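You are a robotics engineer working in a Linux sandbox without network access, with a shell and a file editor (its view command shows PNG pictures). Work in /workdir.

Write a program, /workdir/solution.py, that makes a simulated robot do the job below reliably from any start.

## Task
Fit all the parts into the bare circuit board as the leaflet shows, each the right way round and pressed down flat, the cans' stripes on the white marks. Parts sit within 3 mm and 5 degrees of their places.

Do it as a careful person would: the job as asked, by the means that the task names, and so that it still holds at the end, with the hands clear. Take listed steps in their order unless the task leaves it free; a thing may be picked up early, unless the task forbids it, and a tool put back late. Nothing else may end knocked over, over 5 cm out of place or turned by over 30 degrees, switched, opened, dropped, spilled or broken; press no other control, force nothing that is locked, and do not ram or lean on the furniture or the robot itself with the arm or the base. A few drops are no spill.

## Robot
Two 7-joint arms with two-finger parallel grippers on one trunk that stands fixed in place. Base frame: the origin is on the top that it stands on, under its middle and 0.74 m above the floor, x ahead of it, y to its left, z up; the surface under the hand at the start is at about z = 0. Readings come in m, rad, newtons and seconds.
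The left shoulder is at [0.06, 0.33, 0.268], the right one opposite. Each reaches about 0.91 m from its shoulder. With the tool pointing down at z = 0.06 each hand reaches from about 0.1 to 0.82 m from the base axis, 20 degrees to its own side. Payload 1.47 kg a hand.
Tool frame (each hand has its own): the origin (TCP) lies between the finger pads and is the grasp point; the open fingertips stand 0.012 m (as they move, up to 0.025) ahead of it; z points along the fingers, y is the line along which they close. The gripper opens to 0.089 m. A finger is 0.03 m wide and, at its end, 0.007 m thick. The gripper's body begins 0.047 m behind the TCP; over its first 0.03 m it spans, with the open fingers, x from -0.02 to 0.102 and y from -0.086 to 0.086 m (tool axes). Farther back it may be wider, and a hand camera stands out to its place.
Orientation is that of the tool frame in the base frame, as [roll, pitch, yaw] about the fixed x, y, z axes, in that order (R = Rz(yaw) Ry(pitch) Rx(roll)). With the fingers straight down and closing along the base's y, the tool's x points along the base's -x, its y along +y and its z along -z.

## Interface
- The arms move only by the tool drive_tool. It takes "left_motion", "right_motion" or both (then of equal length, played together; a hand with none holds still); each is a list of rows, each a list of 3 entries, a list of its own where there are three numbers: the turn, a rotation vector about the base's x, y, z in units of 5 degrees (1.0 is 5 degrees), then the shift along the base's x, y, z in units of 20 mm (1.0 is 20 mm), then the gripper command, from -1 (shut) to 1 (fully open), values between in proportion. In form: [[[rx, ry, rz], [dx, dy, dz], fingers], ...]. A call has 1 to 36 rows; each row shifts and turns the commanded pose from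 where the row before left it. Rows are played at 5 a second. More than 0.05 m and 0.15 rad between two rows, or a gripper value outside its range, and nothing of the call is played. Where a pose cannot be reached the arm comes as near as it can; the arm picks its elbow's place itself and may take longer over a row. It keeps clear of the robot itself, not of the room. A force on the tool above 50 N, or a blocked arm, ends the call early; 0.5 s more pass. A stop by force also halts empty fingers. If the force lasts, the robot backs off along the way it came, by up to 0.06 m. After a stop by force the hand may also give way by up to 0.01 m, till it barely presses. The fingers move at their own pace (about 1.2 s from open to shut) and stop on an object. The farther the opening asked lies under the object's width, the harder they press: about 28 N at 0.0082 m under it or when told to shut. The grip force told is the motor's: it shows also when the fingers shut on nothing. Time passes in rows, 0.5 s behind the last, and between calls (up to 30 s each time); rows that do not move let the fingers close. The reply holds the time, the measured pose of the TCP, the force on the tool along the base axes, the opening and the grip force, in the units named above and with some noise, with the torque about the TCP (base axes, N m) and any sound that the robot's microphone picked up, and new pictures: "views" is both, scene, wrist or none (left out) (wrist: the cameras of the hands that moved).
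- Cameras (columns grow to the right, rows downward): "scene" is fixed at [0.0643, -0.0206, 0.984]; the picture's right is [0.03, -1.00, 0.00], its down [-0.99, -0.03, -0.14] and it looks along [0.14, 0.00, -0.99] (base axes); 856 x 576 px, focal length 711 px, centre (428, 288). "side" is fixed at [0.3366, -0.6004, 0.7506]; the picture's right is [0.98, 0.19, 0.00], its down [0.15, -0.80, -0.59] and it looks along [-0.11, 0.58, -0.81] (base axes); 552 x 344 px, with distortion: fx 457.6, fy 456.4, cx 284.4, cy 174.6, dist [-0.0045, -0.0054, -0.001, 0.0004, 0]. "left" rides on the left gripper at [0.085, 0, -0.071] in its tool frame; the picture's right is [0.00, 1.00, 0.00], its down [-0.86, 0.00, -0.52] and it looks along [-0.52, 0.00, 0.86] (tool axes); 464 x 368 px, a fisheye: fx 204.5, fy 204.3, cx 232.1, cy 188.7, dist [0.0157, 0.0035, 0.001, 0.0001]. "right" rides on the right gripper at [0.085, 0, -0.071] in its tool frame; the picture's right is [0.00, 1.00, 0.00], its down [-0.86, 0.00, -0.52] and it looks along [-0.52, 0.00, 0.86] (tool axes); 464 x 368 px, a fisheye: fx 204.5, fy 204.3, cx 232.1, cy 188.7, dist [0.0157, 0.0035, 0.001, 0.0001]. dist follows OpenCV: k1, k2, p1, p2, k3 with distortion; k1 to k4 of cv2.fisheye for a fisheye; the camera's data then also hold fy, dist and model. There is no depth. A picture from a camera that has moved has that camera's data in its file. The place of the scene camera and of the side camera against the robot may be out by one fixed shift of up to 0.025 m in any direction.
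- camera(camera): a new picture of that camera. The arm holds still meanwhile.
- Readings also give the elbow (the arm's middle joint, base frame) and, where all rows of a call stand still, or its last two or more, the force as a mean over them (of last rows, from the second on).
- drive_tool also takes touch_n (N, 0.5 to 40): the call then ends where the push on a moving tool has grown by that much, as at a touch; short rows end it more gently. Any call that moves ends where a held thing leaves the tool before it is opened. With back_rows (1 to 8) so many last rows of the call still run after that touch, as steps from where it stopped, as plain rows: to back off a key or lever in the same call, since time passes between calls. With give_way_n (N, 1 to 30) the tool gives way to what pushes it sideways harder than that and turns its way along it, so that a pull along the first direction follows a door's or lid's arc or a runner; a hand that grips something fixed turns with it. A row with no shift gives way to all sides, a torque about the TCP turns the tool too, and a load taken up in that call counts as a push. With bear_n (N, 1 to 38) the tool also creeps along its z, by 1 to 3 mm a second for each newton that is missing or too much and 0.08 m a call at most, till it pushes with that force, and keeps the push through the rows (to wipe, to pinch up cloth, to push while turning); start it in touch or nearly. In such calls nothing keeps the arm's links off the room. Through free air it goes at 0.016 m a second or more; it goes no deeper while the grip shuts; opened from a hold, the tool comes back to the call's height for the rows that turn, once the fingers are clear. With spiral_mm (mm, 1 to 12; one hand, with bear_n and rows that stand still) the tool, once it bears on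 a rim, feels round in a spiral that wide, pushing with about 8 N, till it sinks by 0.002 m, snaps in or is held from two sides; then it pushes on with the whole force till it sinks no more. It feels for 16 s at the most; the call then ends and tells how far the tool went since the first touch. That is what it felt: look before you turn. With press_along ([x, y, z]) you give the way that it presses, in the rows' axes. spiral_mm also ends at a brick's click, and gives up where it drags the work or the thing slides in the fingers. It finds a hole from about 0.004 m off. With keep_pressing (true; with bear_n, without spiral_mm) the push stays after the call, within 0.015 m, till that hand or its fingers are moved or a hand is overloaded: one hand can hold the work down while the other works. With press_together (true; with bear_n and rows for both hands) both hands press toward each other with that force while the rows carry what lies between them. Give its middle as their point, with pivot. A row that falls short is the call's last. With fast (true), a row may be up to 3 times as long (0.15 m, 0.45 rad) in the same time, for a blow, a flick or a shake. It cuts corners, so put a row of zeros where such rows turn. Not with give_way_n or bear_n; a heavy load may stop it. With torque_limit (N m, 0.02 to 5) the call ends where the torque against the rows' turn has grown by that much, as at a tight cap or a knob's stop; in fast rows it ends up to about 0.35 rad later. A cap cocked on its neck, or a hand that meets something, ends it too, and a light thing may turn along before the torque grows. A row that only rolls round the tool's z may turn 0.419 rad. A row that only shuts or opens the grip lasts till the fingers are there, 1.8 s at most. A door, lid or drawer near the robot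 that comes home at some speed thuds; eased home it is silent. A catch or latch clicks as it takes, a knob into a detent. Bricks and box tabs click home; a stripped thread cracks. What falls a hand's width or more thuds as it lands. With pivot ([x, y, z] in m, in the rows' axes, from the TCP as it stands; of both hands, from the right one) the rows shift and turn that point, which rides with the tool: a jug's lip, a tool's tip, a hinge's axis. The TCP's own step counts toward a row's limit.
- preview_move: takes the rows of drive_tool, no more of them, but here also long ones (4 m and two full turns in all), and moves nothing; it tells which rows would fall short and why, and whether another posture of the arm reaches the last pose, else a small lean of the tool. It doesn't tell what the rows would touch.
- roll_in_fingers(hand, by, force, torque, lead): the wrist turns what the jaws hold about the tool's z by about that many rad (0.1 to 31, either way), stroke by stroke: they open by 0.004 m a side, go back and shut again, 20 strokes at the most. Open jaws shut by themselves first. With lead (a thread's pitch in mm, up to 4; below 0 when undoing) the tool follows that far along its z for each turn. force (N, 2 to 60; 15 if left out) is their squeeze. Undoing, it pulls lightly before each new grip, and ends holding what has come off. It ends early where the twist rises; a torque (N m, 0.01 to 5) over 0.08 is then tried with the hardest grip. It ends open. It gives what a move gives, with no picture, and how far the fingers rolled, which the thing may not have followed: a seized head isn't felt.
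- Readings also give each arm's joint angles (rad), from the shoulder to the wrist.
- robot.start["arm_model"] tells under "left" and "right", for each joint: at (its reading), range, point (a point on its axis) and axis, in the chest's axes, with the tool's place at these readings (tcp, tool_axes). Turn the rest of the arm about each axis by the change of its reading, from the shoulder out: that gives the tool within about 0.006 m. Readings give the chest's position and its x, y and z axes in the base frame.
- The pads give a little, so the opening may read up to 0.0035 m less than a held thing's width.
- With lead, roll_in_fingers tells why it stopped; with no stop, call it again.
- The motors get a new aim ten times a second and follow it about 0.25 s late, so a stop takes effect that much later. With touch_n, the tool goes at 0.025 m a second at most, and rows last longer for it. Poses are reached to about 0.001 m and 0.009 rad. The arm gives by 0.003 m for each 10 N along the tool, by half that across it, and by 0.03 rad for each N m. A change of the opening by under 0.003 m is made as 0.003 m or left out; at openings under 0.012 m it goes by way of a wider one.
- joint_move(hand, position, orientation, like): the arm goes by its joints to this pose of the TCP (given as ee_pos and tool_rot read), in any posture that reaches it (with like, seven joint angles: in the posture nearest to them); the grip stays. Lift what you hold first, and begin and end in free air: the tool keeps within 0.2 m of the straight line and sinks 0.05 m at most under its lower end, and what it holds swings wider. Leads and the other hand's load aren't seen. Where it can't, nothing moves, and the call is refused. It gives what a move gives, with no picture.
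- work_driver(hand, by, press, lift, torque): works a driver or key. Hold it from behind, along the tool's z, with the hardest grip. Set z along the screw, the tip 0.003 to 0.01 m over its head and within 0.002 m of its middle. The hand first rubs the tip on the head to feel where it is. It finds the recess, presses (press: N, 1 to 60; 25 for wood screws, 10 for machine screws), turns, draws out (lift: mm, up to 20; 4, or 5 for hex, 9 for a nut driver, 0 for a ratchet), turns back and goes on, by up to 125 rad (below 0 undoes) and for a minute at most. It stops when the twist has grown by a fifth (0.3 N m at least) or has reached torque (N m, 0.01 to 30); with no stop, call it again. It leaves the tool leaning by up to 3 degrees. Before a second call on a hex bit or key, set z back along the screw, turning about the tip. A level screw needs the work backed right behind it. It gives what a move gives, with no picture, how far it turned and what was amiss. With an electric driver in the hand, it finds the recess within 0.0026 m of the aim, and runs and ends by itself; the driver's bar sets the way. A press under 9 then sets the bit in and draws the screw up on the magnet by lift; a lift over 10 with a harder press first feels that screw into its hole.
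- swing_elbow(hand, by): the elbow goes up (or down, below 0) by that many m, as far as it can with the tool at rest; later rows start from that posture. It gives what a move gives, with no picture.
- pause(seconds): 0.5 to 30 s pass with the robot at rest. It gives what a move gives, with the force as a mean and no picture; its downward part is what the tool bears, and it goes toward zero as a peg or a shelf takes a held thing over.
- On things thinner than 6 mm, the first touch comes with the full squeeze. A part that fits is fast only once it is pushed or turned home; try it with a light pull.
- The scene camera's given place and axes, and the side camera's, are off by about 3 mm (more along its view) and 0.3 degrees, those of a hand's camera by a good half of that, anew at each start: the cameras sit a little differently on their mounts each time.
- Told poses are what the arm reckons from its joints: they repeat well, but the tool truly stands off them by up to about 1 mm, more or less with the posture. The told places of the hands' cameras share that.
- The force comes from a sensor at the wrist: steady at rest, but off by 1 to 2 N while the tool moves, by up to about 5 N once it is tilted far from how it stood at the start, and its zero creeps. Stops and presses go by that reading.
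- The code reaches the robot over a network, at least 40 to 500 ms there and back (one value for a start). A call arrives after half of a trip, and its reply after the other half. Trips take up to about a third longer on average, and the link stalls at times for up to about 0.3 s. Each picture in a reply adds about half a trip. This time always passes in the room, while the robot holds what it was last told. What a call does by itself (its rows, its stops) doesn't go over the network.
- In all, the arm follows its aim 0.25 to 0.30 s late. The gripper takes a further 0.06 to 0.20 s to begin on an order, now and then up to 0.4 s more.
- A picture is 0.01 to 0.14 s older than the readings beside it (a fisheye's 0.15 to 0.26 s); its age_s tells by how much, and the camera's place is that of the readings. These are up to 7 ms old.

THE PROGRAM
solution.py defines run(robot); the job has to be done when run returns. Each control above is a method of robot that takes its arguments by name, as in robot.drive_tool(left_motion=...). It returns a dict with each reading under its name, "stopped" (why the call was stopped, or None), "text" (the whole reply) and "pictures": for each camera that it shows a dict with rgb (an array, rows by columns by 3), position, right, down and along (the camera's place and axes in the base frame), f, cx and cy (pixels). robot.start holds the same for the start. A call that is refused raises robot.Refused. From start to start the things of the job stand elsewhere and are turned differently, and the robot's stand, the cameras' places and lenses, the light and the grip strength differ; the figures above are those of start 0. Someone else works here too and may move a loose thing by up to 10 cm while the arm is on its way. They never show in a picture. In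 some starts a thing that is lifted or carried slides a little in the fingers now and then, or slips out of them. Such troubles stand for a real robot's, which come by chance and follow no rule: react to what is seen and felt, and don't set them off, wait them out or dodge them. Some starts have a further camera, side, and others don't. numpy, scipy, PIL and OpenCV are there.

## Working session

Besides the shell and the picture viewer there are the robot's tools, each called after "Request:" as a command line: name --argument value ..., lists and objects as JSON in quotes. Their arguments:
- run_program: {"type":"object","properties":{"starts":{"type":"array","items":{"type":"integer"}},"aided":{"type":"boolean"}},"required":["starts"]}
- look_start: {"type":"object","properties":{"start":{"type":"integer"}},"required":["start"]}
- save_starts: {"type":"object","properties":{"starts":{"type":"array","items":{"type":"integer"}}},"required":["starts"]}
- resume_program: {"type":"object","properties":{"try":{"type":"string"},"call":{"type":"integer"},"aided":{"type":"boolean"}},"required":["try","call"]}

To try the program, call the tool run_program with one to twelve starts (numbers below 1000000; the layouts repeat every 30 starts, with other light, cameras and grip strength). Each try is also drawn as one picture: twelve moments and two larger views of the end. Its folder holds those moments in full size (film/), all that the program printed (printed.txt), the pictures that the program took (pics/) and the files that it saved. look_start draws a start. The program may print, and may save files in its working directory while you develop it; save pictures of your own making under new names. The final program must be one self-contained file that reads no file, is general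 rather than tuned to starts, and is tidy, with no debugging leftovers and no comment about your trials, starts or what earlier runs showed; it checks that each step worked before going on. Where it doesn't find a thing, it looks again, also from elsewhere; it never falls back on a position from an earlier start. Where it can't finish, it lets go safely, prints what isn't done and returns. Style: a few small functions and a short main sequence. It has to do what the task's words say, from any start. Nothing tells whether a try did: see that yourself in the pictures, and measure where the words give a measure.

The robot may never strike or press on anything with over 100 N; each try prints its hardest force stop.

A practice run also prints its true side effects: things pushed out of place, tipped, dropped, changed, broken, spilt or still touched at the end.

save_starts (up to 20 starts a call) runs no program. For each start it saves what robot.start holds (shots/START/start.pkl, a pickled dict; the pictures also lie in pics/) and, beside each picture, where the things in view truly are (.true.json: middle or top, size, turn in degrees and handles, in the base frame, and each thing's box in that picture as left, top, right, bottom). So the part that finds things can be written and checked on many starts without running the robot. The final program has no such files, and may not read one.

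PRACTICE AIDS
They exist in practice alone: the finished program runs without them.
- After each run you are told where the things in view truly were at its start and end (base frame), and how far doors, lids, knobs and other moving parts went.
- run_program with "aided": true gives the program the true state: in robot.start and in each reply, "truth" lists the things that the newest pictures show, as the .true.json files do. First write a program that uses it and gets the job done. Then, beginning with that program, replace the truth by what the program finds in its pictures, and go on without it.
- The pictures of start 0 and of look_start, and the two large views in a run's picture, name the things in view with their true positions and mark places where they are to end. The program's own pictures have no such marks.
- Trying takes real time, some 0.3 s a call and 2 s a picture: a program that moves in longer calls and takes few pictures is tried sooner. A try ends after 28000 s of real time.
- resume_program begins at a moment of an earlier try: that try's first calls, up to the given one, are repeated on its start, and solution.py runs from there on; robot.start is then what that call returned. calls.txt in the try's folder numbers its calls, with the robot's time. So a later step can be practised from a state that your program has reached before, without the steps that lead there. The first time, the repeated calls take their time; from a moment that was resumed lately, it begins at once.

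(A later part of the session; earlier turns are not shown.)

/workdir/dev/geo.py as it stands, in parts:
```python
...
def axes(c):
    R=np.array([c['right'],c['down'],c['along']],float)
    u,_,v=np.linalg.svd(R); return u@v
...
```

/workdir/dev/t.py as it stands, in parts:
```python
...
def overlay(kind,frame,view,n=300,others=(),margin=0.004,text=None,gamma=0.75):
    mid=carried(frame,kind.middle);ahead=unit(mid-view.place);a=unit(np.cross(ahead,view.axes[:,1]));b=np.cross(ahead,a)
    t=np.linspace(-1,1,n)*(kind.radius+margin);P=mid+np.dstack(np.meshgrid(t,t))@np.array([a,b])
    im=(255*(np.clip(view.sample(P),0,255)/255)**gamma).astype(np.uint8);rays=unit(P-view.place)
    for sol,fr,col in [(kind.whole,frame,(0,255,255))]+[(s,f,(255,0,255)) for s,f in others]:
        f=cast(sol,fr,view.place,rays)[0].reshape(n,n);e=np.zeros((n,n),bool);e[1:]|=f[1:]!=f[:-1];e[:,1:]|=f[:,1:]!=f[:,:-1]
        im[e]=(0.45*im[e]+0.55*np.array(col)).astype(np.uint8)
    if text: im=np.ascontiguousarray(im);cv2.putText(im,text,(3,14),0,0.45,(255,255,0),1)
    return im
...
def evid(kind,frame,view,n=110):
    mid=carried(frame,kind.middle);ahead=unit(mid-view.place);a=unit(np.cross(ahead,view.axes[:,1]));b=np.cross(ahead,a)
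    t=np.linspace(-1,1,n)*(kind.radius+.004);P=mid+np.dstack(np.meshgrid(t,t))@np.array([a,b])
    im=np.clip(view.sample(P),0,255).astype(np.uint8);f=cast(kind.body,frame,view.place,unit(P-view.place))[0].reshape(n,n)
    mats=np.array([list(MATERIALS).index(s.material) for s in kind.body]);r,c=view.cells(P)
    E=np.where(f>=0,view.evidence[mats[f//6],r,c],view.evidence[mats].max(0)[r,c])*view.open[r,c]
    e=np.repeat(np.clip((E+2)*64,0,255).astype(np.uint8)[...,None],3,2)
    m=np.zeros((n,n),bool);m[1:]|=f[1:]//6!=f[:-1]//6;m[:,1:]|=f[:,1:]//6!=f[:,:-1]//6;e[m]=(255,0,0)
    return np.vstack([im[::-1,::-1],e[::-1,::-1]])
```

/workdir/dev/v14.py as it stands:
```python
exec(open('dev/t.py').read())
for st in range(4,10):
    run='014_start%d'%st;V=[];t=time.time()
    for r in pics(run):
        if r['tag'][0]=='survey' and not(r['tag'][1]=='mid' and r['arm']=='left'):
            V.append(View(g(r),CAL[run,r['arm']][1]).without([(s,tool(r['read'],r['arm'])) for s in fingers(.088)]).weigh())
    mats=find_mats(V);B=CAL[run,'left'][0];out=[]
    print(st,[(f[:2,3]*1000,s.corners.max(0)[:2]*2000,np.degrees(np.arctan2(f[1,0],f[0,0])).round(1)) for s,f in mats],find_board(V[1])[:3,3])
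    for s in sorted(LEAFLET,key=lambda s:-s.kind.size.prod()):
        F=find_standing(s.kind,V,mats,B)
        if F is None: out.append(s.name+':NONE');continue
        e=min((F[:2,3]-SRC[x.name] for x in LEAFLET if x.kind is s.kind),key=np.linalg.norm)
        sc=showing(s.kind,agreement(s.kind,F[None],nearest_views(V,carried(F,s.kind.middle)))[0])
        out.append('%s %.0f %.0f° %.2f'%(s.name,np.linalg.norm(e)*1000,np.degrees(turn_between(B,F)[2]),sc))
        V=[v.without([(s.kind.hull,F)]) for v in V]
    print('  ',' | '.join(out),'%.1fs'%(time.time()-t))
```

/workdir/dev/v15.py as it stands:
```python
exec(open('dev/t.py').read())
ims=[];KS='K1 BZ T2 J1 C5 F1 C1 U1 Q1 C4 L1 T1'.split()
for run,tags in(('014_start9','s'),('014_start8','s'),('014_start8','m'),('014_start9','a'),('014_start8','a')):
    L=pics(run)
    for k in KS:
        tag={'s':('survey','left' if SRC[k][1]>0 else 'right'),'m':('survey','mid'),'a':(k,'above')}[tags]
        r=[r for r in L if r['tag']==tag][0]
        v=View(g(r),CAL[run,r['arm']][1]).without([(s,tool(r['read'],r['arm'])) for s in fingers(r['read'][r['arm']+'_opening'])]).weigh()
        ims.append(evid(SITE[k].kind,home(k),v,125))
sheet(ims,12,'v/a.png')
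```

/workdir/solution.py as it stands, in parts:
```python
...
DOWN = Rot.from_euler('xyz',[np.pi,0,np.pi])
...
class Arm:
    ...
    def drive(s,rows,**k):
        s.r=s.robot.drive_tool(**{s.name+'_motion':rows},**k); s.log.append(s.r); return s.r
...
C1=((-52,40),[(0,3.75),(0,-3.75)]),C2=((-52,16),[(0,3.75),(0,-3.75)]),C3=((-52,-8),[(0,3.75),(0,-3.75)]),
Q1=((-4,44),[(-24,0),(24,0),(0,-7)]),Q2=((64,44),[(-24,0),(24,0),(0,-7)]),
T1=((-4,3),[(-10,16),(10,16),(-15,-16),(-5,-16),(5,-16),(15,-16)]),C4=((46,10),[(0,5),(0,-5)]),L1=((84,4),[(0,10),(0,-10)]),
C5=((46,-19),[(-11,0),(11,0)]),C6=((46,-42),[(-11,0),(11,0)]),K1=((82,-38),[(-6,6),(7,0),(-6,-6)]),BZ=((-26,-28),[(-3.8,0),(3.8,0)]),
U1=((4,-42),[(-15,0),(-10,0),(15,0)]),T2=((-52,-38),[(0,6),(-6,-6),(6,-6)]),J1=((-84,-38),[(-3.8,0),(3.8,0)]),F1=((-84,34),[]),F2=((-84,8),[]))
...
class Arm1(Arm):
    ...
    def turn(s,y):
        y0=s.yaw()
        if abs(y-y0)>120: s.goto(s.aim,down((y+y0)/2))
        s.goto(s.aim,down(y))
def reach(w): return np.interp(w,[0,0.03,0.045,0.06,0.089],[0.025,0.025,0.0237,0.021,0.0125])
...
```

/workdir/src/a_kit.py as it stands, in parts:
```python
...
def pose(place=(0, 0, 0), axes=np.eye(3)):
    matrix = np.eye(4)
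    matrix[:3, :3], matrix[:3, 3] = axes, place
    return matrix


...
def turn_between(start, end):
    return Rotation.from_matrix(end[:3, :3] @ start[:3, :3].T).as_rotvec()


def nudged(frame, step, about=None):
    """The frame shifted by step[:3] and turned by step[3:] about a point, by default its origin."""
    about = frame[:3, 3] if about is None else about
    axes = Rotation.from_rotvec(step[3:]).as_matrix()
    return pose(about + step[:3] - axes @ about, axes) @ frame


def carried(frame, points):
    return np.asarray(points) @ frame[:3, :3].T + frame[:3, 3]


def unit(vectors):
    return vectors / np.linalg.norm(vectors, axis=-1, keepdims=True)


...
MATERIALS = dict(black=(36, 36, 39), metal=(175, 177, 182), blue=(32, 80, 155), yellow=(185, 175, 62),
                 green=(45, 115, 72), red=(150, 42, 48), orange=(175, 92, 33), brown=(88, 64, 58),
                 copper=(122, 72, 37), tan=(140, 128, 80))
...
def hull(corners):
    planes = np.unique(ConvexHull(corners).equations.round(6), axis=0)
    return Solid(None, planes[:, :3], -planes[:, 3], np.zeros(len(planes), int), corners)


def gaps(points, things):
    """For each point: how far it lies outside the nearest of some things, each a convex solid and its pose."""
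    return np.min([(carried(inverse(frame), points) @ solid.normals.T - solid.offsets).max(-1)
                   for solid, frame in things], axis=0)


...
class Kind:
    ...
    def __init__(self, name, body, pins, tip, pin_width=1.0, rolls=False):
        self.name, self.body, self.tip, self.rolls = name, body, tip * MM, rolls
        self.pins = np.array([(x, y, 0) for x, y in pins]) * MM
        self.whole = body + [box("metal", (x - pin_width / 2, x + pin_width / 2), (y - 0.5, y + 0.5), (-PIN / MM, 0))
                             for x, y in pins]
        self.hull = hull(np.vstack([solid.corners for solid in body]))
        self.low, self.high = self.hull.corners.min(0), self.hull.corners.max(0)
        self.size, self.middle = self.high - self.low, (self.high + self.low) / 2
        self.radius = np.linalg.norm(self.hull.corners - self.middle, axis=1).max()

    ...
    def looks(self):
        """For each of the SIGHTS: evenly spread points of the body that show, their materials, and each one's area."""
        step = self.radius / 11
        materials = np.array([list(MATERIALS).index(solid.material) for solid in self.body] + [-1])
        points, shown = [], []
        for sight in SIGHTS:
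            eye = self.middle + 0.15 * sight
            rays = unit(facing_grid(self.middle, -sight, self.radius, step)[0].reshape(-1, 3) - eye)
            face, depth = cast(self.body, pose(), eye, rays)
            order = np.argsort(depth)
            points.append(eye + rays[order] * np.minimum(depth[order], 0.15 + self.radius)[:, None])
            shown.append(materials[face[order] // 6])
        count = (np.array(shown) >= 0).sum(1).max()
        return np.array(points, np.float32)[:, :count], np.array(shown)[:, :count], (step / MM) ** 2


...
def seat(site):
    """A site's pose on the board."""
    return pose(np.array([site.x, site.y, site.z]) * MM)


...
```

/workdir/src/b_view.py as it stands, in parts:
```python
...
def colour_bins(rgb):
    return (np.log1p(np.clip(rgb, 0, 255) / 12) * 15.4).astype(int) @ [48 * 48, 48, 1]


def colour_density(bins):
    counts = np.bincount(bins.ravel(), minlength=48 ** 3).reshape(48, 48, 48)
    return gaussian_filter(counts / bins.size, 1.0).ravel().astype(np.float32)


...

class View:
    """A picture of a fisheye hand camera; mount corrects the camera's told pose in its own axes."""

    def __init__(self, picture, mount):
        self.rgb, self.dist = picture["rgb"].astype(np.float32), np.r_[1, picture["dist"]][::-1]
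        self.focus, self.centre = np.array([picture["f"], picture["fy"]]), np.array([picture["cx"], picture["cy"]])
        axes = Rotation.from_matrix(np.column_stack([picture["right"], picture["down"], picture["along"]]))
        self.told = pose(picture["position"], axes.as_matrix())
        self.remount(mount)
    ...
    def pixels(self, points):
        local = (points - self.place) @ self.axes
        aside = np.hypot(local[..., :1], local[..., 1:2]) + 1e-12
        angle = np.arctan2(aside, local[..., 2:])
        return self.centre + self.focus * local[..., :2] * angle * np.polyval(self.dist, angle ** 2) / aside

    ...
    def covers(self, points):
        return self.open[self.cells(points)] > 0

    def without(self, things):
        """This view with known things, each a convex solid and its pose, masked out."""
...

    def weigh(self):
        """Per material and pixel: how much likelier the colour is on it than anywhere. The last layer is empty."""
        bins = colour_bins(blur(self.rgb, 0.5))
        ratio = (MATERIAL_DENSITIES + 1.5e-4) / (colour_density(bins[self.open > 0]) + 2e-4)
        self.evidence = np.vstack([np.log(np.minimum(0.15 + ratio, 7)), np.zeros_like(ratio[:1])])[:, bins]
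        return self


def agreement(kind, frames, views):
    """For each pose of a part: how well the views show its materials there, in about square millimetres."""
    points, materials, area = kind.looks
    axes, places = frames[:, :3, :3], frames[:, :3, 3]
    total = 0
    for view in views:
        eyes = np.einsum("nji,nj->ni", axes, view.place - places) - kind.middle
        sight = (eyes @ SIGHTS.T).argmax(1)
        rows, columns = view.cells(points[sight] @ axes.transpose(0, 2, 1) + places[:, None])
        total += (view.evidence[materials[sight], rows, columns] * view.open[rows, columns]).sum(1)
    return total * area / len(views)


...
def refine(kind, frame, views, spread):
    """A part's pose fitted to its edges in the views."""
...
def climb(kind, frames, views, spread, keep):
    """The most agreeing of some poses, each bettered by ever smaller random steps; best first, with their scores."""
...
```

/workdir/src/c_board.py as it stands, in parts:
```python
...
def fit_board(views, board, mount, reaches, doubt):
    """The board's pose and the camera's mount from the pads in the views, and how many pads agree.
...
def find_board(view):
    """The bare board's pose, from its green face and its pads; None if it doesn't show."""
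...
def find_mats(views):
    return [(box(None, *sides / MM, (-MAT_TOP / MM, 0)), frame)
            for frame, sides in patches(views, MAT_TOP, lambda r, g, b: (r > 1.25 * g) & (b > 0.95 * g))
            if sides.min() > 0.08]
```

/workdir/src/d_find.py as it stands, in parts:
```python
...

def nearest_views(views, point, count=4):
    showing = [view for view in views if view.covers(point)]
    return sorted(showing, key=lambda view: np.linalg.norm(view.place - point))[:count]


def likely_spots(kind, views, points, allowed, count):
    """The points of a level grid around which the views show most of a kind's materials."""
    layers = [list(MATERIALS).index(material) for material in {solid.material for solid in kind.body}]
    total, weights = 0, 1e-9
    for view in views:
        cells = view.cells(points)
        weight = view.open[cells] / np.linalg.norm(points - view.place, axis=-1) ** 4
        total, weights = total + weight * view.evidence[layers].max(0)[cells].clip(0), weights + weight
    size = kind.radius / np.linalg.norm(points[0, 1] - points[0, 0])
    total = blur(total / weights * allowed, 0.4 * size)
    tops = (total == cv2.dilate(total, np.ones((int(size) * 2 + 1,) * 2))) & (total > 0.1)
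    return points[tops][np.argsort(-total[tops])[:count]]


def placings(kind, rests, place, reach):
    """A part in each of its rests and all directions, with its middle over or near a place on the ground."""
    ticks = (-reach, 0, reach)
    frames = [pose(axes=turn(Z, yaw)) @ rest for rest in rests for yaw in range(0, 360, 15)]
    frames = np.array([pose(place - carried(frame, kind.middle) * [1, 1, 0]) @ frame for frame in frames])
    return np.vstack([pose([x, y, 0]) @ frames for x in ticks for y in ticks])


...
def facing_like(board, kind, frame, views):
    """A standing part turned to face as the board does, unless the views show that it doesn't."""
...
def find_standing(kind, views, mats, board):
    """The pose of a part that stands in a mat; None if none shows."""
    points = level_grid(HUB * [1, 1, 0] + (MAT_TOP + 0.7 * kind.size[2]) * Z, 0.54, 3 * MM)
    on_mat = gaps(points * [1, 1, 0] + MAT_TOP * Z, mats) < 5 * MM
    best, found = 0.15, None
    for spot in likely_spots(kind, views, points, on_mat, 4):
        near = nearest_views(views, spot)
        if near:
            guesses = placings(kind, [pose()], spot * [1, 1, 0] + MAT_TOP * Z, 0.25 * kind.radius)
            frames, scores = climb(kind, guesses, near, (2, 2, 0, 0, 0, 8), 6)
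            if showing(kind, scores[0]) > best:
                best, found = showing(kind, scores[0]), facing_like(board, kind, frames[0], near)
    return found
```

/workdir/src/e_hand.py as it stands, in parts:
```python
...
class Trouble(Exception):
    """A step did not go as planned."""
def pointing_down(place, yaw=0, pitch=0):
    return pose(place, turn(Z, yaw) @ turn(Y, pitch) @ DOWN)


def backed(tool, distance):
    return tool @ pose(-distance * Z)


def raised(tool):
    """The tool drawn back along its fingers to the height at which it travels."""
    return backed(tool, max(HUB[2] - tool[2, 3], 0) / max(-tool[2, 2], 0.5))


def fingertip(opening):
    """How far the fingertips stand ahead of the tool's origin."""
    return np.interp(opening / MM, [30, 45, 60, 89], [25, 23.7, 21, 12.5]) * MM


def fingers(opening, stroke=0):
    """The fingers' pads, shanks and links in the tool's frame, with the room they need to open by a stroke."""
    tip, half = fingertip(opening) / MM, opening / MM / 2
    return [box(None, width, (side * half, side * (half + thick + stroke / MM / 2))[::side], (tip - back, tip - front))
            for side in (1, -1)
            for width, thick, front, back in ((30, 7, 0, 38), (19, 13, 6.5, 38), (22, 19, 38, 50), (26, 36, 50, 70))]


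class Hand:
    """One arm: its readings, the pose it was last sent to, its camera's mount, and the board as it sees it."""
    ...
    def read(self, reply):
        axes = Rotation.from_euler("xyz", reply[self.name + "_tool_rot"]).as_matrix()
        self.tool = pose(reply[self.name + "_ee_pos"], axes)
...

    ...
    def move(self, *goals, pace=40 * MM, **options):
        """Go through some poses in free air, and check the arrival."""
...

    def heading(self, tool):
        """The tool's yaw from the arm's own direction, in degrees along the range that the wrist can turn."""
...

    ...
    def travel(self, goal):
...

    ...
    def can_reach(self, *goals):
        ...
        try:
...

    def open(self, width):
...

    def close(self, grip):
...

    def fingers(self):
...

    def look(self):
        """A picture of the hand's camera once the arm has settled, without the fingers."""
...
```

View /workdir/v/a.png

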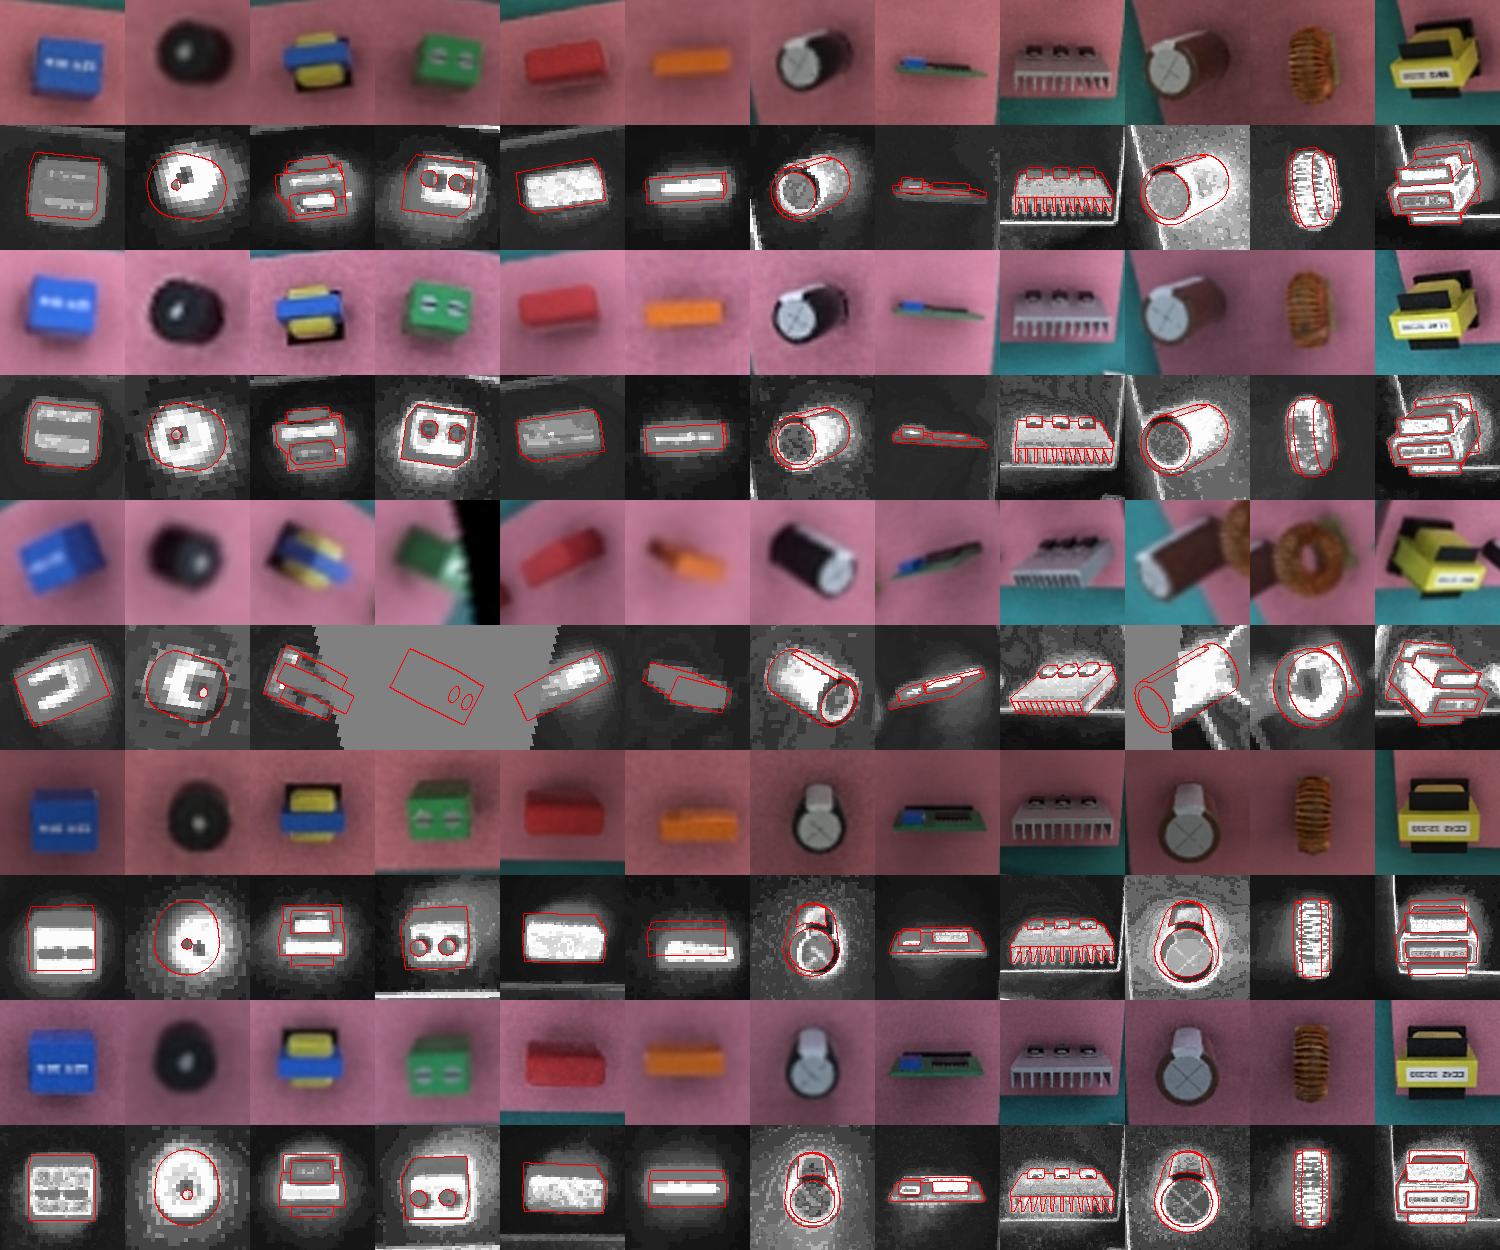

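```bash
cd /workdir && python3 - <<'E'
s=open('src/b_view.py').read()
a=s.index('def colour_density');b=s.index('class View')
s=s[:a]+'''def colour_density(colours):
    counts = np.bincount(colour_bins(colours).ravel(), minlength=48 ** 3).reshape(48, 48, 48)
    return gaussian_filter((counts / counts.sum()).astype(np.float32), 1.0).ravel()


def material_density(material, ground):
    """The colours that a material takes on in light and shade, with gloss, and blurred into its ground."""
    lit = np.geomspace(0.3, 1.5, 24)[:, None] * MATERIALS[material]
    cast_on = [lit * tint for tint in (1, (1.05, 1, 0.95), (0.95, 1, 1.05), (ground / ground.mean()) ** 0.6)]
    return colour_density(np.array([(colours + gloss) * (1 - mix) + mix * ground
                                    for colours in cast_on for gloss in (-4, 5) for mix in (0, 0.02, 0.1, 0.2)]))


'''+s[b:]
a=s.index('    def weigh');b=s.index('def agreement')
s=s[:a]+'''    def weighed(self, kind, spot=None):
        """This view with its evidence: per solid of a part and pixel, how much likelier the colour is on that solid
        than on the ground around a spot, or anywhere. A last layer is empty."""
        ground = self.open > 0
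        if spot is not None:
            inner = 1.3 * self.focus[0] * kind.radius / np.linalg.norm(spot - self.place)
            away = np.hypot(*(np.indices(ground.shape).T - self.pixels(spot)[::-1]).T)
            ground &= (away > inner) & (away < inner + 30)
        ground = np.vstack([self.rgb[ground][::3], [90, 90, 90]])
        own = {solid.material: None for solid in kind.body}
        own = {material: material_density(material, np.median(ground, 0) + 1) for material in own}
        rival = colour_density(np.multiply.outer([1, 0.8, 0.6], ground)) + 0.05 * sum(own.values()) + 1e-4
        bins, view = colour_bins(self.rgb), copy.copy(self)
        layers = [np.log(np.minimum(0.15 + (density + 5e-5) / rival, 7))[bins] * self.open for density in own.values()]
        view.evidence = np.array(layers + [0 * layers[0]])
        return view


'''+s[b:]
s=s.replace('''        total += (view.evidence[materials[sight], rows, columns] * view.open[rows, columns]).sum(1)''','''        total += view.evidence[materials[sight], rows, columns].sum(1)''')
s=s.replace('''        own = {solid.material: None for solid in kind.body}
        own = {material: material_density(material, np.median(ground, 0) + 1) for material in own}
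''','''        own = [material_density(material, np.median(ground, 0) + 1) for material in kind.materials]
''').replace('own.values()','own').replace("per solid of a part and pixel, how much likelier the colour is on that solid","per material of a part and pixel, how much likelier the colour is on it")
open('src/b_view.py','w').write(s)
s=open('src/a_kit.py').read()
s=s.replace("list(MATERIALS).index(solid.material) for solid in self.body","self.materials.index(solid.material) for solid in self.body")
s=s.replace("        self.hull = hull(","        self.materials = sorted({solid.material for solid in body})\n        self.hull = hull(")
open('src/a_kit.py','w').write(s)
s=open('src/d_find.py').read()
s=s.replace('''def nearest_views(views, point, count=4):
    showing = [view for view in views if view.covers(point)]
    return sorted(showing, key=lambda view: np.linalg.norm(view.place - point))[:count]''','''def views_of(kind, spot, views):
    """The nearest views that show a spot, weighed for a part there."""
    away = {view: np.linalg.norm(view.place - spot) for view in views if view.covers(spot)}
    near = [view for view in sorted(away, key=away.get)[:4] if away[view] < 1.35 * min(away.values())]
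    return [view.weighed(kind, spot) for view in near]''')
s=s.replace('''    layers = [list(MATERIALS).index(material) for material in {solid.material for solid in kind.body}]
''','').replace("view.evidence[layers].max(0)[cells].clip(0)","view.weighed(kind).evidence.max(0)[cells]").replace("nearest_views(views, spot)","views_of(kind, spot, views)")
open('src/d_find.py','w').write(s)
s=open('src/e_hand.py').read()
s=s.replace(".weigh()","");open('src/e_hand.py','w').write(s)
s=open('dev/t.py').read()
s=s.replace("list(MATERIALS).index(s.material)","kind.materials.index(s.material)").replace("    mid=carried(frame,kind.middle);ahead=unit(mid-view.place);a=unit(np.cross(ahead,view.axes[:,1]));b=np.cross(ahead,a)\n    t=np.linspace(-1,1,n)*(kind.radius+.004)","    mid=carried(frame,kind.middle);view=view.weighed(kind,mid);ahead=unit(mid-view.place);a=unit(np.cross(ahead,view.axes[:,1]));b=np.cross(ahead,a)\n    t=np.linspace(-1,1,n)*(kind.radius+.004)")
open('dev/t.py','w').write(s)
E
sed -i 's/\.weigh()//' dev/v14.py dev/v15.py; sed -i 's/nearest_views(V,carried(F,s.kind.middle))/views_of(s.kind,carried(F,s.kind.middle),V)/' dev/v14.py; python3 dev/v15.py; python3 dev/v14.py | grep -v array
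```

```text
   T1 4 -4° 0.34 | Q1 2 1° 0.58 | Q2 0 1° 0.18 | C4 2 0° 0.54 | L1 2 8° 0.63 | U1:NONE | C1 1 -4° 0.49 | C2 1 1° 0.42 | C3 1 3° 0.40 | T2 1 -4° 0.32 | C5 3 -6° 0.65 | C6 3 -5° 0.65 | K1 1 -8° 0.43 | J1 1 -9° 0.39 | F1 0 3° 0.42 | F2 1 -2° 0.34 | BZ 0 0° 0.28 5.0s
   T1 0 -1° 0.39 | Q1 7 -174° 0.61 | Q2:NONE | C4 2 16° 0.45 | L1 2 177° 0.66 | U1:NONE | C1 0 2° 0.51 | C2 1 0° 0.50 | C3 1 -0° 0.46 | T2 0 -3° 0.35 | C5 1 -2° 0.63 | C6 2 -6° 0.61 | K1 2 8° 0.40 | J1 1 2° 0.43 | F1 1 -0° 0.44 | F2 1 4° 0.43 | BZ 0 0° 0.30 4.4s
   T1 1 3° 0.34 | Q1 5 -173° 0.54 | Q2 7 -166° 0.28 | C4 1 -7° 0.51 | L1 1 177° 0.59 | U1:NONE | C1 0 2° 0.53 | C2 1 2° 0.46 | C3 2 1° 0.40 | T2 2 -3° 0.34 | C5 2 -4° 0.61 | C6 2 -2° 0.63 | K1 2 -5° 0.51 | J1 2 2° 0.40 | F1 2 -2° 0.36 | F2 1 4° 0.40 | BZ 2 -35° 0.32 4.9s
   T1 0 4° 0.38 | Q1 4 -174° 0.36 | Q2:NONE | C4 2 -2° 0.50 | L1 1 178° 0.68 | U1:NONE | C1 1 5° 0.50 | C2 0 3° 0.45 | C3 1 4° 0.44 | T2:NONE | C5 2 -3° 0.61 | C6 3 -6° 0.60 | K1 3 0° 0.38 | J1 1 2° 0.40 | F1 0 0° 0.41 | F2 0 -1° 0.32 | BZ 1 0° 0.22 5.0s
   T1 0 -2° 0.48 | Q1 4 -175° 0.65 | Q2 1 -1° 0.34 | C4 2 -7° 0.53 | L1 1 176° 0.64 | U1:NONE | C1 1 1° 0.55 | C2 1 -2° 0.53 | C3 1 1° 0.52 | T2 1 -3° 0.36 | C5 2 -5° 0.56 | C6 3 -2° 0.55 | K1 0 -3° 0.40 | J1 1 -7° 0.43 | F1 1 -2° 0.37 | F2 1 3° 0.40 | BZ 0 0° 0.38 5.0s
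   T1 2 -0° 0.33 | Q1 7 -172° 0.28 | Q2:NONE | C4 1 155° 0.49 | L1 2 178° 0.57 | U1:NONE | C1 1 26° 0.37 | C2:NONE | C3:NONE | T2 2 -2° 0.40 | C5 1 -4° 0.64 | C6 2 -7° 0.64 | K1 1 -5° 0.51 | J1 2 3° 0.46 | F1 3 6° 0.50 | F2 1 -1° 0.45 | BZ 2 0° 0.29 5.1s
```

View /workdir/v/a.png

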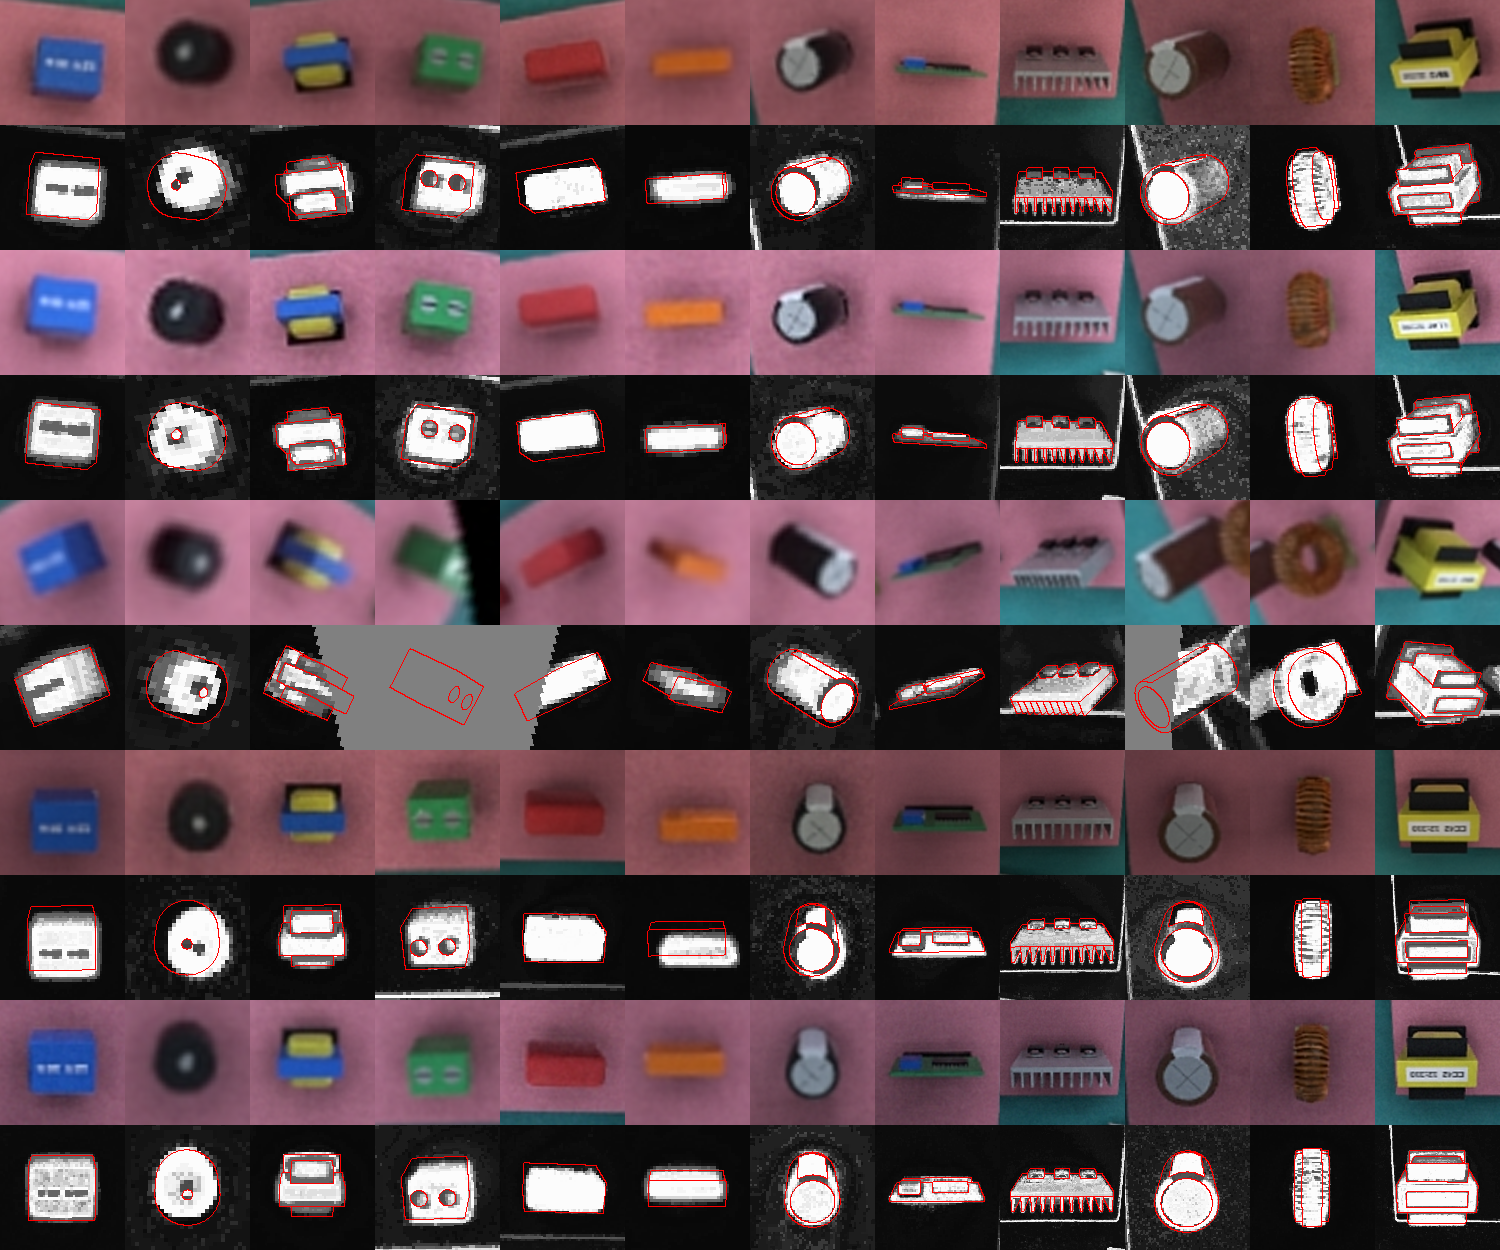

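```bash
cd /workdir && cat > src/f_bench.py <<'E'


# ---------------------------------------------------------------- the bench

LOOKOUTS = [(0.27, 0.20, 0), (0.33, 0.31, 10), (0.26, 0.33, 50), (0.32, 0.14, 0)]  # x, y and yaw of the left hand
STROKE = 6 * MM  # how much wider than a part the fingers open in a tight place


class Bench:
    """The two hands and what they know: the mats, the loose parts by the site each is meant for, the seated ones."""

    def __init__(self, robot):
        self.hands = [Hand(robot, "right", -1), Hand(robot, "left", 1)]
        self.mats, self.loose, self.seated = [], {}, []

    def other(self, hand):
        return self.hands[hand is self.hands[0]]

    def make_way_for(self, hand):
        other = self.other(hand)
        if np.linalg.norm((other.aim - other.rest)[:3, 3]) > 0.02:
            other.travel(other.rest)

    def parts(self, hand, but=None):
        return ([(site.kind.hull, frame) for site, frame in self.loose.items() if site is not but]
                + [(site.kind.hull, hand.board @ seat(site)) for site in self.seated])

    def ground(self, hand):
        return [(box(None, 2000, 2000, (-30, 0)), pose())] + self.mats + [(solid, hand.board) for solid in HOLDER]

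    def obstacles(self, hand, but):
        """All that a hand must keep off; behind the mats that is the room of the leaning leaflet."""
        edge = max(carried(frame, solid.corners)[:, 0].max() for solid, frame in self.ground(hand)[1:])
        leaflet = box(None, (0, 300), 1000, (-100, 320)), pose((edge + 0.03) * X, turn(Y, 30))
        return [*self.parts(hand, but), *self.ground(hand), leaflet]


def calibrate(hand):
    """Find the board, then fit its pose and the camera's mount to views of it from many sides."""
    for x, y in ((0.30, 0), (0.30, 0.1), (0.30, -0.1), (0.24, 0)):
        hand.travel(pointing_down([x, y, 0.15]))
        views = [hand.look()]
        board = find_board(views[0])
        if board is not None:
            break
    else:
        raise Trouble("the board was not found")
    for x, y, yaw, pitch in ((0.035, 0, 0, 25), (0.035, 0, 0, -20), (0.02, 0.07, 0, 0), (0.02, -0.07, 0, 0),
                             (0.01, 0, 90, 0), (0, 0, 180, 0)):
        hand.move(pointing_down(board[:3, 3] + [x, y, 0.075], yaw * hand.side, pitch))
        views.append(hand.look())
    hand.board, hand.mount, count = fit_board(views, board, hand.mount, (6 * MM, 3 * MM, 1 * MM), 1)
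    if count < 50:
        raise Trouble("the board's pads did not show well enough")


def look_round(hand, lookouts):
    views = []
    for x, y, yaw in lookouts:
        hand.travel(pointing_down([x, y * hand.side, HUB[2]], yaw * hand.side))
        views.append(hand.look())
    return views


def survey(bench):
    """Calibrate both hands, and find the mats and the parts that stand in them, the larger ones first."""
    views = []
    for hand in bench.hands:
        bench.make_way_for(hand)
        hand.asked = WIDEST
        calibrate(hand)
        views += look_round(hand, LOOKOUTS)
    bench.mats = find_mats(views)
    for site in sorted(LEAFLET, key=lambda site: -site.kind.size.prod()):
        frame = find_standing(site.kind, views, bench.mats, hand.board) if bench.mats else None
        if frame is not None:
            bench.loose[site] = frame
            views = [view.without([(site.kind.hull, frame)]) for view in views]
E
cat > src/g_grip.py <<'E'


# ---------------------------------------------------------------- gripping

def grip_at(kind, place, axes):
    """The grip with the fingertips at a place on a part and the tool's axes so, centred on what the pads meet."""
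    tips = pose(place, axes)
    solids = [carried(inverse(tips), solid.corners) for solid in kind.whole]
    met = np.concatenate([corners[:, 1] for corners in solids
                          if (corners.min(0) < [13 * MM, 1, -1 * MM]).all() and corners[:, 0].max() > -13 * MM])
    width = met.max() - met.min()
    return Grip(inverse(tips @ pose([0, met.min() + width / 2, -fingertip(width)])), width)


def upright_grips(kind, tip):
    """The four grips from a part's top, each with a cost; the best closes on its sides and sees its front."""
    return [(cost, grip_at(kind, tip * Z, turn(Z, angle) @ DOWN))
            for cost, angle in ((0, 90), (0.04, 270), (0.12, 0), (0.12, 180))]


def clearance(tool, width, obstacles, stroke=STROKE):
    """The least gap between the obstacles and a hand that closes on a part of some width, or opens from it."""
    points = []
    for solid in [*fingers(width, stroke), box(None, (-20, 110), 172, (-150, -47))]:
        low, high = solid.corners.min(0), solid.corners.max(0)
        step = max(2.5 * MM, (high - low).min() / 8)
        ticks = [np.linspace(*ends, int((ends[1] - ends[0]) / step) + 2) for ends in zip(low, high)]
        points.append(np.stack(np.meshgrid(*ticks), -1).reshape(-1, 3))
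    near = [thing for thing in obstacles if gaps(carried(tool, [0, 0, 0]), [thing]) < 0.2]
    return gaps(carried(tool, np.vstack(points)), near).min()


def tightness(gap):
    """The cost of a gap between a hand and other things; an overlap costs most."""
    return 0.05 * max(1.5 - gap / MM, 0) + 0.5 * max(-gap / MM, 0)


def choose(bench, options):
    """The cheapest of some options, each (cost, hand, grip, the tool's poses), that its hand can reach."""
    for cost, hand, grip, tools in sorted(options, key=lambda option: option[0])[:8]:
        bench.make_way_for(hand)
        if cost < 3 and hand.can_reach(*tools):
            return hand, grip
    raise Trouble("no grip is in reach")


def grip_options(bench, hands, site, grips, frames):
    """Each hand with each grip, priced for holding the part at all of some poses."""
    options = []
    for hand in hands:
        obstacles = bench.obstacles(hand, site)
        for cost, grip in grips:
            tools = [frame(hand) @ inverse(grip.held) for frame in frames]
            cost += max(map(hand.strain, tools)) + 0.01 * (hand.aim[2, 3] > 0.25)
            cost += sum(tightness(clearance(tool, grip.width, obstacles)) for tool in tools)
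            options.append((cost, hand, grip, tools))
    return options


def hovering(tool):
    return backed(tool, max(0.09 - tool[2, 3], 0.02))


def grasp(bench, hand, site, grip):
    """Go down over a loose part, feeling for what may be in the way, close on it and lift it."""
    tool = bench.loose[site] @ inverse(grip.held)
    roomy = clearance(tool, grip.width, bench.obstacles(hand, site), 2 * STROKE) > 0
    hand.open(grip.width + STROKE * (1 + roomy))
    hand.travel(hovering(tool))
    hand.move(tool, pace=10 * MM, touch_n=8)
    hand.close(grip)
    home = bench.loose.pop(site)
    hand.move(backed(tool, 12 * MM), pace=6 * MM)
    return home


def take_standing(bench, site):
    """Look closely at a part in its mat and pick it up; the hand and the part's place in the mat are returned."""
    kind, seen = site.kind, bench.loose[site]
    places = [lambda hand: seen, lambda hand: hand.board @ seat(site)]
    hand, grip = choose(bench, grip_options(bench, bench.hands, site, upright_grips(kind, kind.tip), places))
    hand.asked = WIDEST
    hand.travel(hovering(seen @ inverse(grip.held)))
    del bench.loose[site]
    frame = confirm_standing(kind, seen, hand.look().without(bench.parts(hand)), hand.board)
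    if frame is None:
        raise Trouble("the part no longer stands where it was")
    bench.loose[site] = frame
    if np.linalg.norm(turn_between(seen, frame)) > 0.5:
        raise Trouble("the part faces another way than it seemed to")
    return hand, grasp(bench, hand, site, grip)
E
cat >> src/d_find.py <<'E'


def confirm_standing(kind, seen, view, board):
    """The exact pose of a part that was seen in a mat, from a close view; None if it isn't there."""
    middle = carried(seen, kind.middle)
    views = [view.weighed(kind, middle)]
    guesses = placings(kind, [pose()], middle * [1, 1, 0] + MAT_TOP * Z, 2 * MM)
    frames, scores = climb(kind, guesses, views, (1.5, 1.5, 0, 0, 0, 6), 6)
    if showing(kind, scores[0]) < 0.15:
        return None
    frame = facing_like(board, kind, frames[0], views)
    return refine(kind, frame, views, (2, 2, 0.01, 0.01, 0.01, 0.01 if kind is BUZZER else 10))


def roll_of_can(kind, frame, view):
    """The pose of a can in the fingers, which may have rolled and slid down in them."""
    views = [view.weighed(kind, carried(frame, kind.middle))]
    guesses = [frame @ pose(-slide * MM * Z, turn(Z, roll)) for slide in range(-1, 9) for roll in range(-60, 61, 4)]
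    frames, _ = climb(kind, np.array(guesses), views, (0, 0, 1, 0, 0, 3), 4)
    return refine(kind, frames[0], views, (0.3, 0.3, 3, 0.1, 0.1, 10))
E
cat > src/h_insert.py <<'E'


# ---------------------------------------------------------------- inserting

SEATED, MISSED, STUCK = "seated", "missed", "stuck"
OFFSETS = sorted((np.array([x, y, 0]) * 1.15 * MM for x in range(-2, 3) for y in range(-2, 3)), key=np.linalg.norm)


def press(hand, goal, unloaded, deepest):
    """Push down toward a pose in short steps that lean against the arm's give, until the part snaps home.

    Pins that stand on the board don't sink as the force grows; pins in their holes do."""
    inward = unit(SHOULDERS[hand.side] - goal[:2, 3])
    force, first_touch, outcome = np.zeros(3), None, None
    while outcome is None:
        step = np.r_[-2.3 * MM * Z, 0, 0, 0]
        if force[2] > 2:
            step[:2] = 0.12 * MM * force[:2] + 0.46 * MM * inward
            step[3:] = 0.7 * turn_between(hand.tool, goal)
        reply = hand.drive([nudged(hand.aim, step)])
        force, height = hand.force - unloaded, hand.tool[2, 3] - goal[2, 3]
        if first_touch is None and force[2] > 3:
            first_touch = height
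        if "snap" in reply["text"]:
            outcome = SEATED
        elif force[2] > 16 and first_touch - height < 0.035 * MM * force[2]:
            outcome = MISSED
        elif force[2] > 42 or height < -deepest or reply["stopped"] or hand.aim[2, 3] < goal[2, 3] - 0.04:
            outcome = STUCK
    hand.drive([hand.tool], pace=4 * MM)
    return outcome


def feel_in(hand, site, held, offsets):
    """Try the held part in its holes, at one offset after another while its pins miss them."""
    goal = hand.board @ seat(site) @ inverse(held)
    hand.travel(pose(0.03 * Z) @ goal)
    unloaded, height = hand.force, 2 * PIN
    margin = -carried(inverse(held), fingertip(hand.grip.width) * Z)[2]
    for offset in offsets:
        hand.move(pose(offset + height * Z) @ goal, pace=10 * MM)
        outcome = press(hand, goal, unloaded, min(-margin - 0.5 * MM, 4 * MM))
        if outcome != MISSED:
            return outcome
        height = hand.tool[2, 3] - goal[2, 3] + 3 * MM
        hand.drive([pose(4 * MM * Z) @ hand.aim])
    return MISSED


def let_go(hand):
    hand.open(min(max(hand.opening, 0) + STROKE, WIDEST))
    hand.move(backed(hand.aim, 0.02), pace=10 * MM)
    hand.move(raised(hand.aim))


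def push_home(hand, site):
    """Press on the top of a part whose pins are in their holes, with the shut fingers."""
    top = hand.board @ seat(site) @ pose(site.kind.high[2] * Z)
    goal = backed(pose(top[:3, 3], hand.aim[:3, :3]), fingertip(0))
    hand.open(0)
    hand.travel(backed(goal, 2 * PIN))
    outcome = press(hand, goal, hand.force, 4 * MM)
    height = hand.tool[2, 3] - goal[2, 3]
    hand.move(raised(hand.aim))
    return outcome == SEATED or abs(height) < 1.2 * MM


def put_back(bench, hand, site, home):
    """Stand the held part in its holes in the mat again, to be gripped anew."""
    goal = home @ inverse(hand.grip.held)
    hand.travel(pose(2 * PIN * Z) @ goal)
    hand.drive([goal], pace=2 * MM, touch_n=6)
    bench.loose[site] = home
    let_go(hand)


def check_roll(hand, site):
    """Over the site, see by its stripe whether a can has rolled in the fingers."""
    hand.travel(pose(0.03 * Z) @ hand.board @ seat(site) @ inverse(hand.grip.held))
    view = hand.look()
    frame = roll_of_can(site.kind, hand.tool @ hand.grip.held, view)
    roll = np.degrees(turn_between(hand.grip.held, inverse(hand.tool) @ frame)[2])
    hand.grip = hand.grip._replace(held=pose(axes=turn(Z, roll)) @ hand.grip.held)


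def insert(bench, hand, site):
    """Seat the held part and let go of it."""
    outcome = feel_in(hand, site, hand.grip.held, OFFSETS[:13])
    if outcome == MISSED:
        raise Trouble("the pins did not find their holes")
    let_go(hand)
    if outcome == STUCK and not push_home(hand, site):
        raise Trouble("the part did not go home")
    bench.seated.append(site)
E
cat > src/j_job.py <<'E'


# ---------------------------------------------------------------- the job

def fit(bench, site):
    """Fetch the part for a site and seat it, starting afresh after each trouble."""
    for _ in range(3):
        home = None
        try:
            if site not in bench.loose:
                raise Trouble("lost")
            hand, home = take_standing(bench, site)
            if site.kind in (BLACK_CAN, BROWN_CAN):
                check_roll(hand, site)
            insert(bench, hand, site)
            return
        except Trouble as trouble:
            print(f"{site.name}: {trouble}")
            for hand in bench.hands:
                if hand.grip:
                    put_back(bench, hand, site, home)
                hand.move(raised(hand.aim))


def run(robot):
    bench = Bench(robot)
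    survey(bench)
    for site in LEAFLET:
        fit(bench, site)
    for hand in bench.hands:
        bench.make_way_for(hand)
    missing = [f"{site.kind.name} {site.name}" for site in LEAFLET if site not in bench.seated]
    print("Not fitted: " + ", ".join(missing) if missing else "All parts are fitted.")
E
cat > build.sh <<'E'
#!/bin/sh
# usage: build.sh [dev files...]
cat src/[a-y]_*.py "$@" > solution.py && python3 -c "import ast;ast.parse(open('solution.py').read())" && wc -l solution.py
E
chmod +x build.sh
cat > dev/z0.py <<'E'


# ================= dev tracing
import pickle,sys,time,traceback
np.set_printoptions(precision=1,suppress=True,linewidth=200)
LOG=[];OUT=open('trace.txt','w');STATE=dict(t=0,truth=[],site=None);SHORT=[]
def P(*a): print('[%4.0f]'%STATE['t'],*a,file=OUT,flush=True)
def desc(F,ref=None):
    ref=pose(axes=turn(Z,-90)) if ref is None else ref
    return '%s%s'%((F[:3,3]-ref[:3,3])*1000,np.degrees(turn_between(ref,F)))
def wrap(name,after=None,before=None,owner=None):
    f=getattr(owner,name) if owner else globals()[name]
    def w(*a,**k):
        if before: before(*a,**k)
        r=f(*a,**k)
        if after: after(r,*a,**k)
        return r
    if owner: setattr(owner,name,w)
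    else: globals()[name]=w
class Spy:
    def __init__(s,robot): s.r=robot;s.start=robot.start;s.Refused=robot.Refused;s.n=0
    def __getattr__(s,name):
        f=getattr(s.r,name)
        def call(**k):
            s.n+=1
            try: r=f(**k)
            except s.Refused as e: P('REFUSED',name,e);raise
            STATE['t']=r.get('time',STATE['t']);STATE['reply']=r
            if r.get('truth'): STATE['truth']=r['truth']
            if r.get('stopped'): P('STOPPED',s.n,r['stopped'][:150])
            for l in r['text'].split('\n'):
                if l.startswith('heard') and 'snap' not in l: P(l[:100])
            if name=='preview_move' and 'every row is in reach' not in r['text']: P('PREVIEW',r['text'][:300].replace('\n',' '))
            return r
        return call
def _look(view,hand):
    c=sys._getframe(2).f_code.co_name;r=STATE['reply']
    LOG.append(dict(tag=(STATE['site'],c),arm=hand.name,pictures=r['pictures'],truth=r.get('truth'),tool=hand.tool,opening=hand.opening,mount=hand.mount,board=hand.board,grip=hand.grip and tuple(hand.grip),time=STATE['t'],n=hand.robot.n,
        loose={s.name:f for s,f in STATE['bench'].loose.items()},seated=[s.name for s in STATE['bench'].seated],mats=[(s.corners.max(0)[:2]*2,f) for s,f in STATE['bench'].mats]))
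wrap('look',_look,owner=Hand)
wrap('__init__',lambda r,b,robot:STATE.update(bench=b),owner=Bench)
wrap('calibrate',lambda r,h:P('cal',h.name,desc(h.board),h.mount[:3]*1000,np.degrees(h.mount[3:])*10))
def _fit(b,site): STATE['site']=site.name;STATE['tries']=0;STATE['notes']=[];P('=====',site.name,'call',b.hands[0].robot.n)
def _fitted(r,b,site):
    if STATE['tries']!=1 or STATE['notes'] or site not in b.seated: SHORT.append('%s:%d%s'%(site.name,STATE['tries'],','.join(STATE['notes'])))
wrap('fit',_fitted,_fit)
wrap('choose',lambda r,b,o:P('choose',r[0].name,[(round(c,2),h.name[0],round(h.heading(t[0])),round(g.width*1000),g is r[1] and h is r[0]) for c,h,g,t in sorted(o,key=lambda o:o[0])[:4]]))
wrap('confirm_standing',lambda r,k,seen,v,b:P('confirm',desc(seen),'->',r is not None and desc(r)))
wrap('close',lambda r,h,g:P('closed',g.width*1000,h.opening*1000,desc(h.tool,h.aim),h.force),owner=Hand)
wrap('roll_of_can',lambda r,k,f,v:P('roll',desc(r,f),[(t['yaw'],t['centre']) for t in STATE['truth'] if 'can' in t['name'] and np.linalg.norm(t['centre']-r[:3,3])<0.025]))
def _press(r,h,goal,un,deep):
    STATE['tries']+=1;P('press',r,desc(h.tool,goal),'path',' '.join('%.1f/%.0f'%((z-goal[2,3])*1000,f-un[2]) for z,f in STATE['path'][:-1]))
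    if r==STUCK: STATE['notes'].append('stuck')
wrap('press',_press,lambda *a:STATE.update(path=[]))
wrap('read',lambda r,h,reply:STATE.setdefault('path',[]).append((h.tool[2,3],h.force[2])),owner=Hand)
def _trouble(s,*a):
    Exception.__init__(s,*a);P('TROUBLE',*a,[f.name for f in traceback.extract_stack()[-8:-1] if f.name!='w'])
Trouble.__init__=_trouble
_run=run
def run(robot):
    spy=Spy(robot);t=time.process_time()
    try: _run(spy)
    finally:
        pickle.dump(LOG,open('log.pkl','wb'));print(' '.join(SHORT),'cpu %.0f'%(time.process_time()-t))
E
cat > dev/z1.py <<'E'
SRC=dict(K1=(.198,-.223),BZ=(.198,.163),T2=(.198,.225),J1=(.198,.287),C5=(.198,-.285),C6=(.198,-.347),F1=(.26,.225),F2=(.26,.287),C1=(.26,.163),C2=(.322,.225),C3=(.322,.287),U1=(.26,-.223),Q1=(.322,-.232),Q2=(.322,-.338),C4=(.26,-.347),L1=(.26,-.291),T1=(.322,.16))
def _homes(r,b):
    P('survey',{s.name:desc(f) for s,f in b.loose.items()})
    b.loose={s:pose([*SRC[s.name],MAT_TOP],turn(Z,-90)) for s in LEAFLET}
wrap('survey',_homes)
E
./build.sh dev/z0.py dev/z1.py
```

```text
1048 solution.py
```

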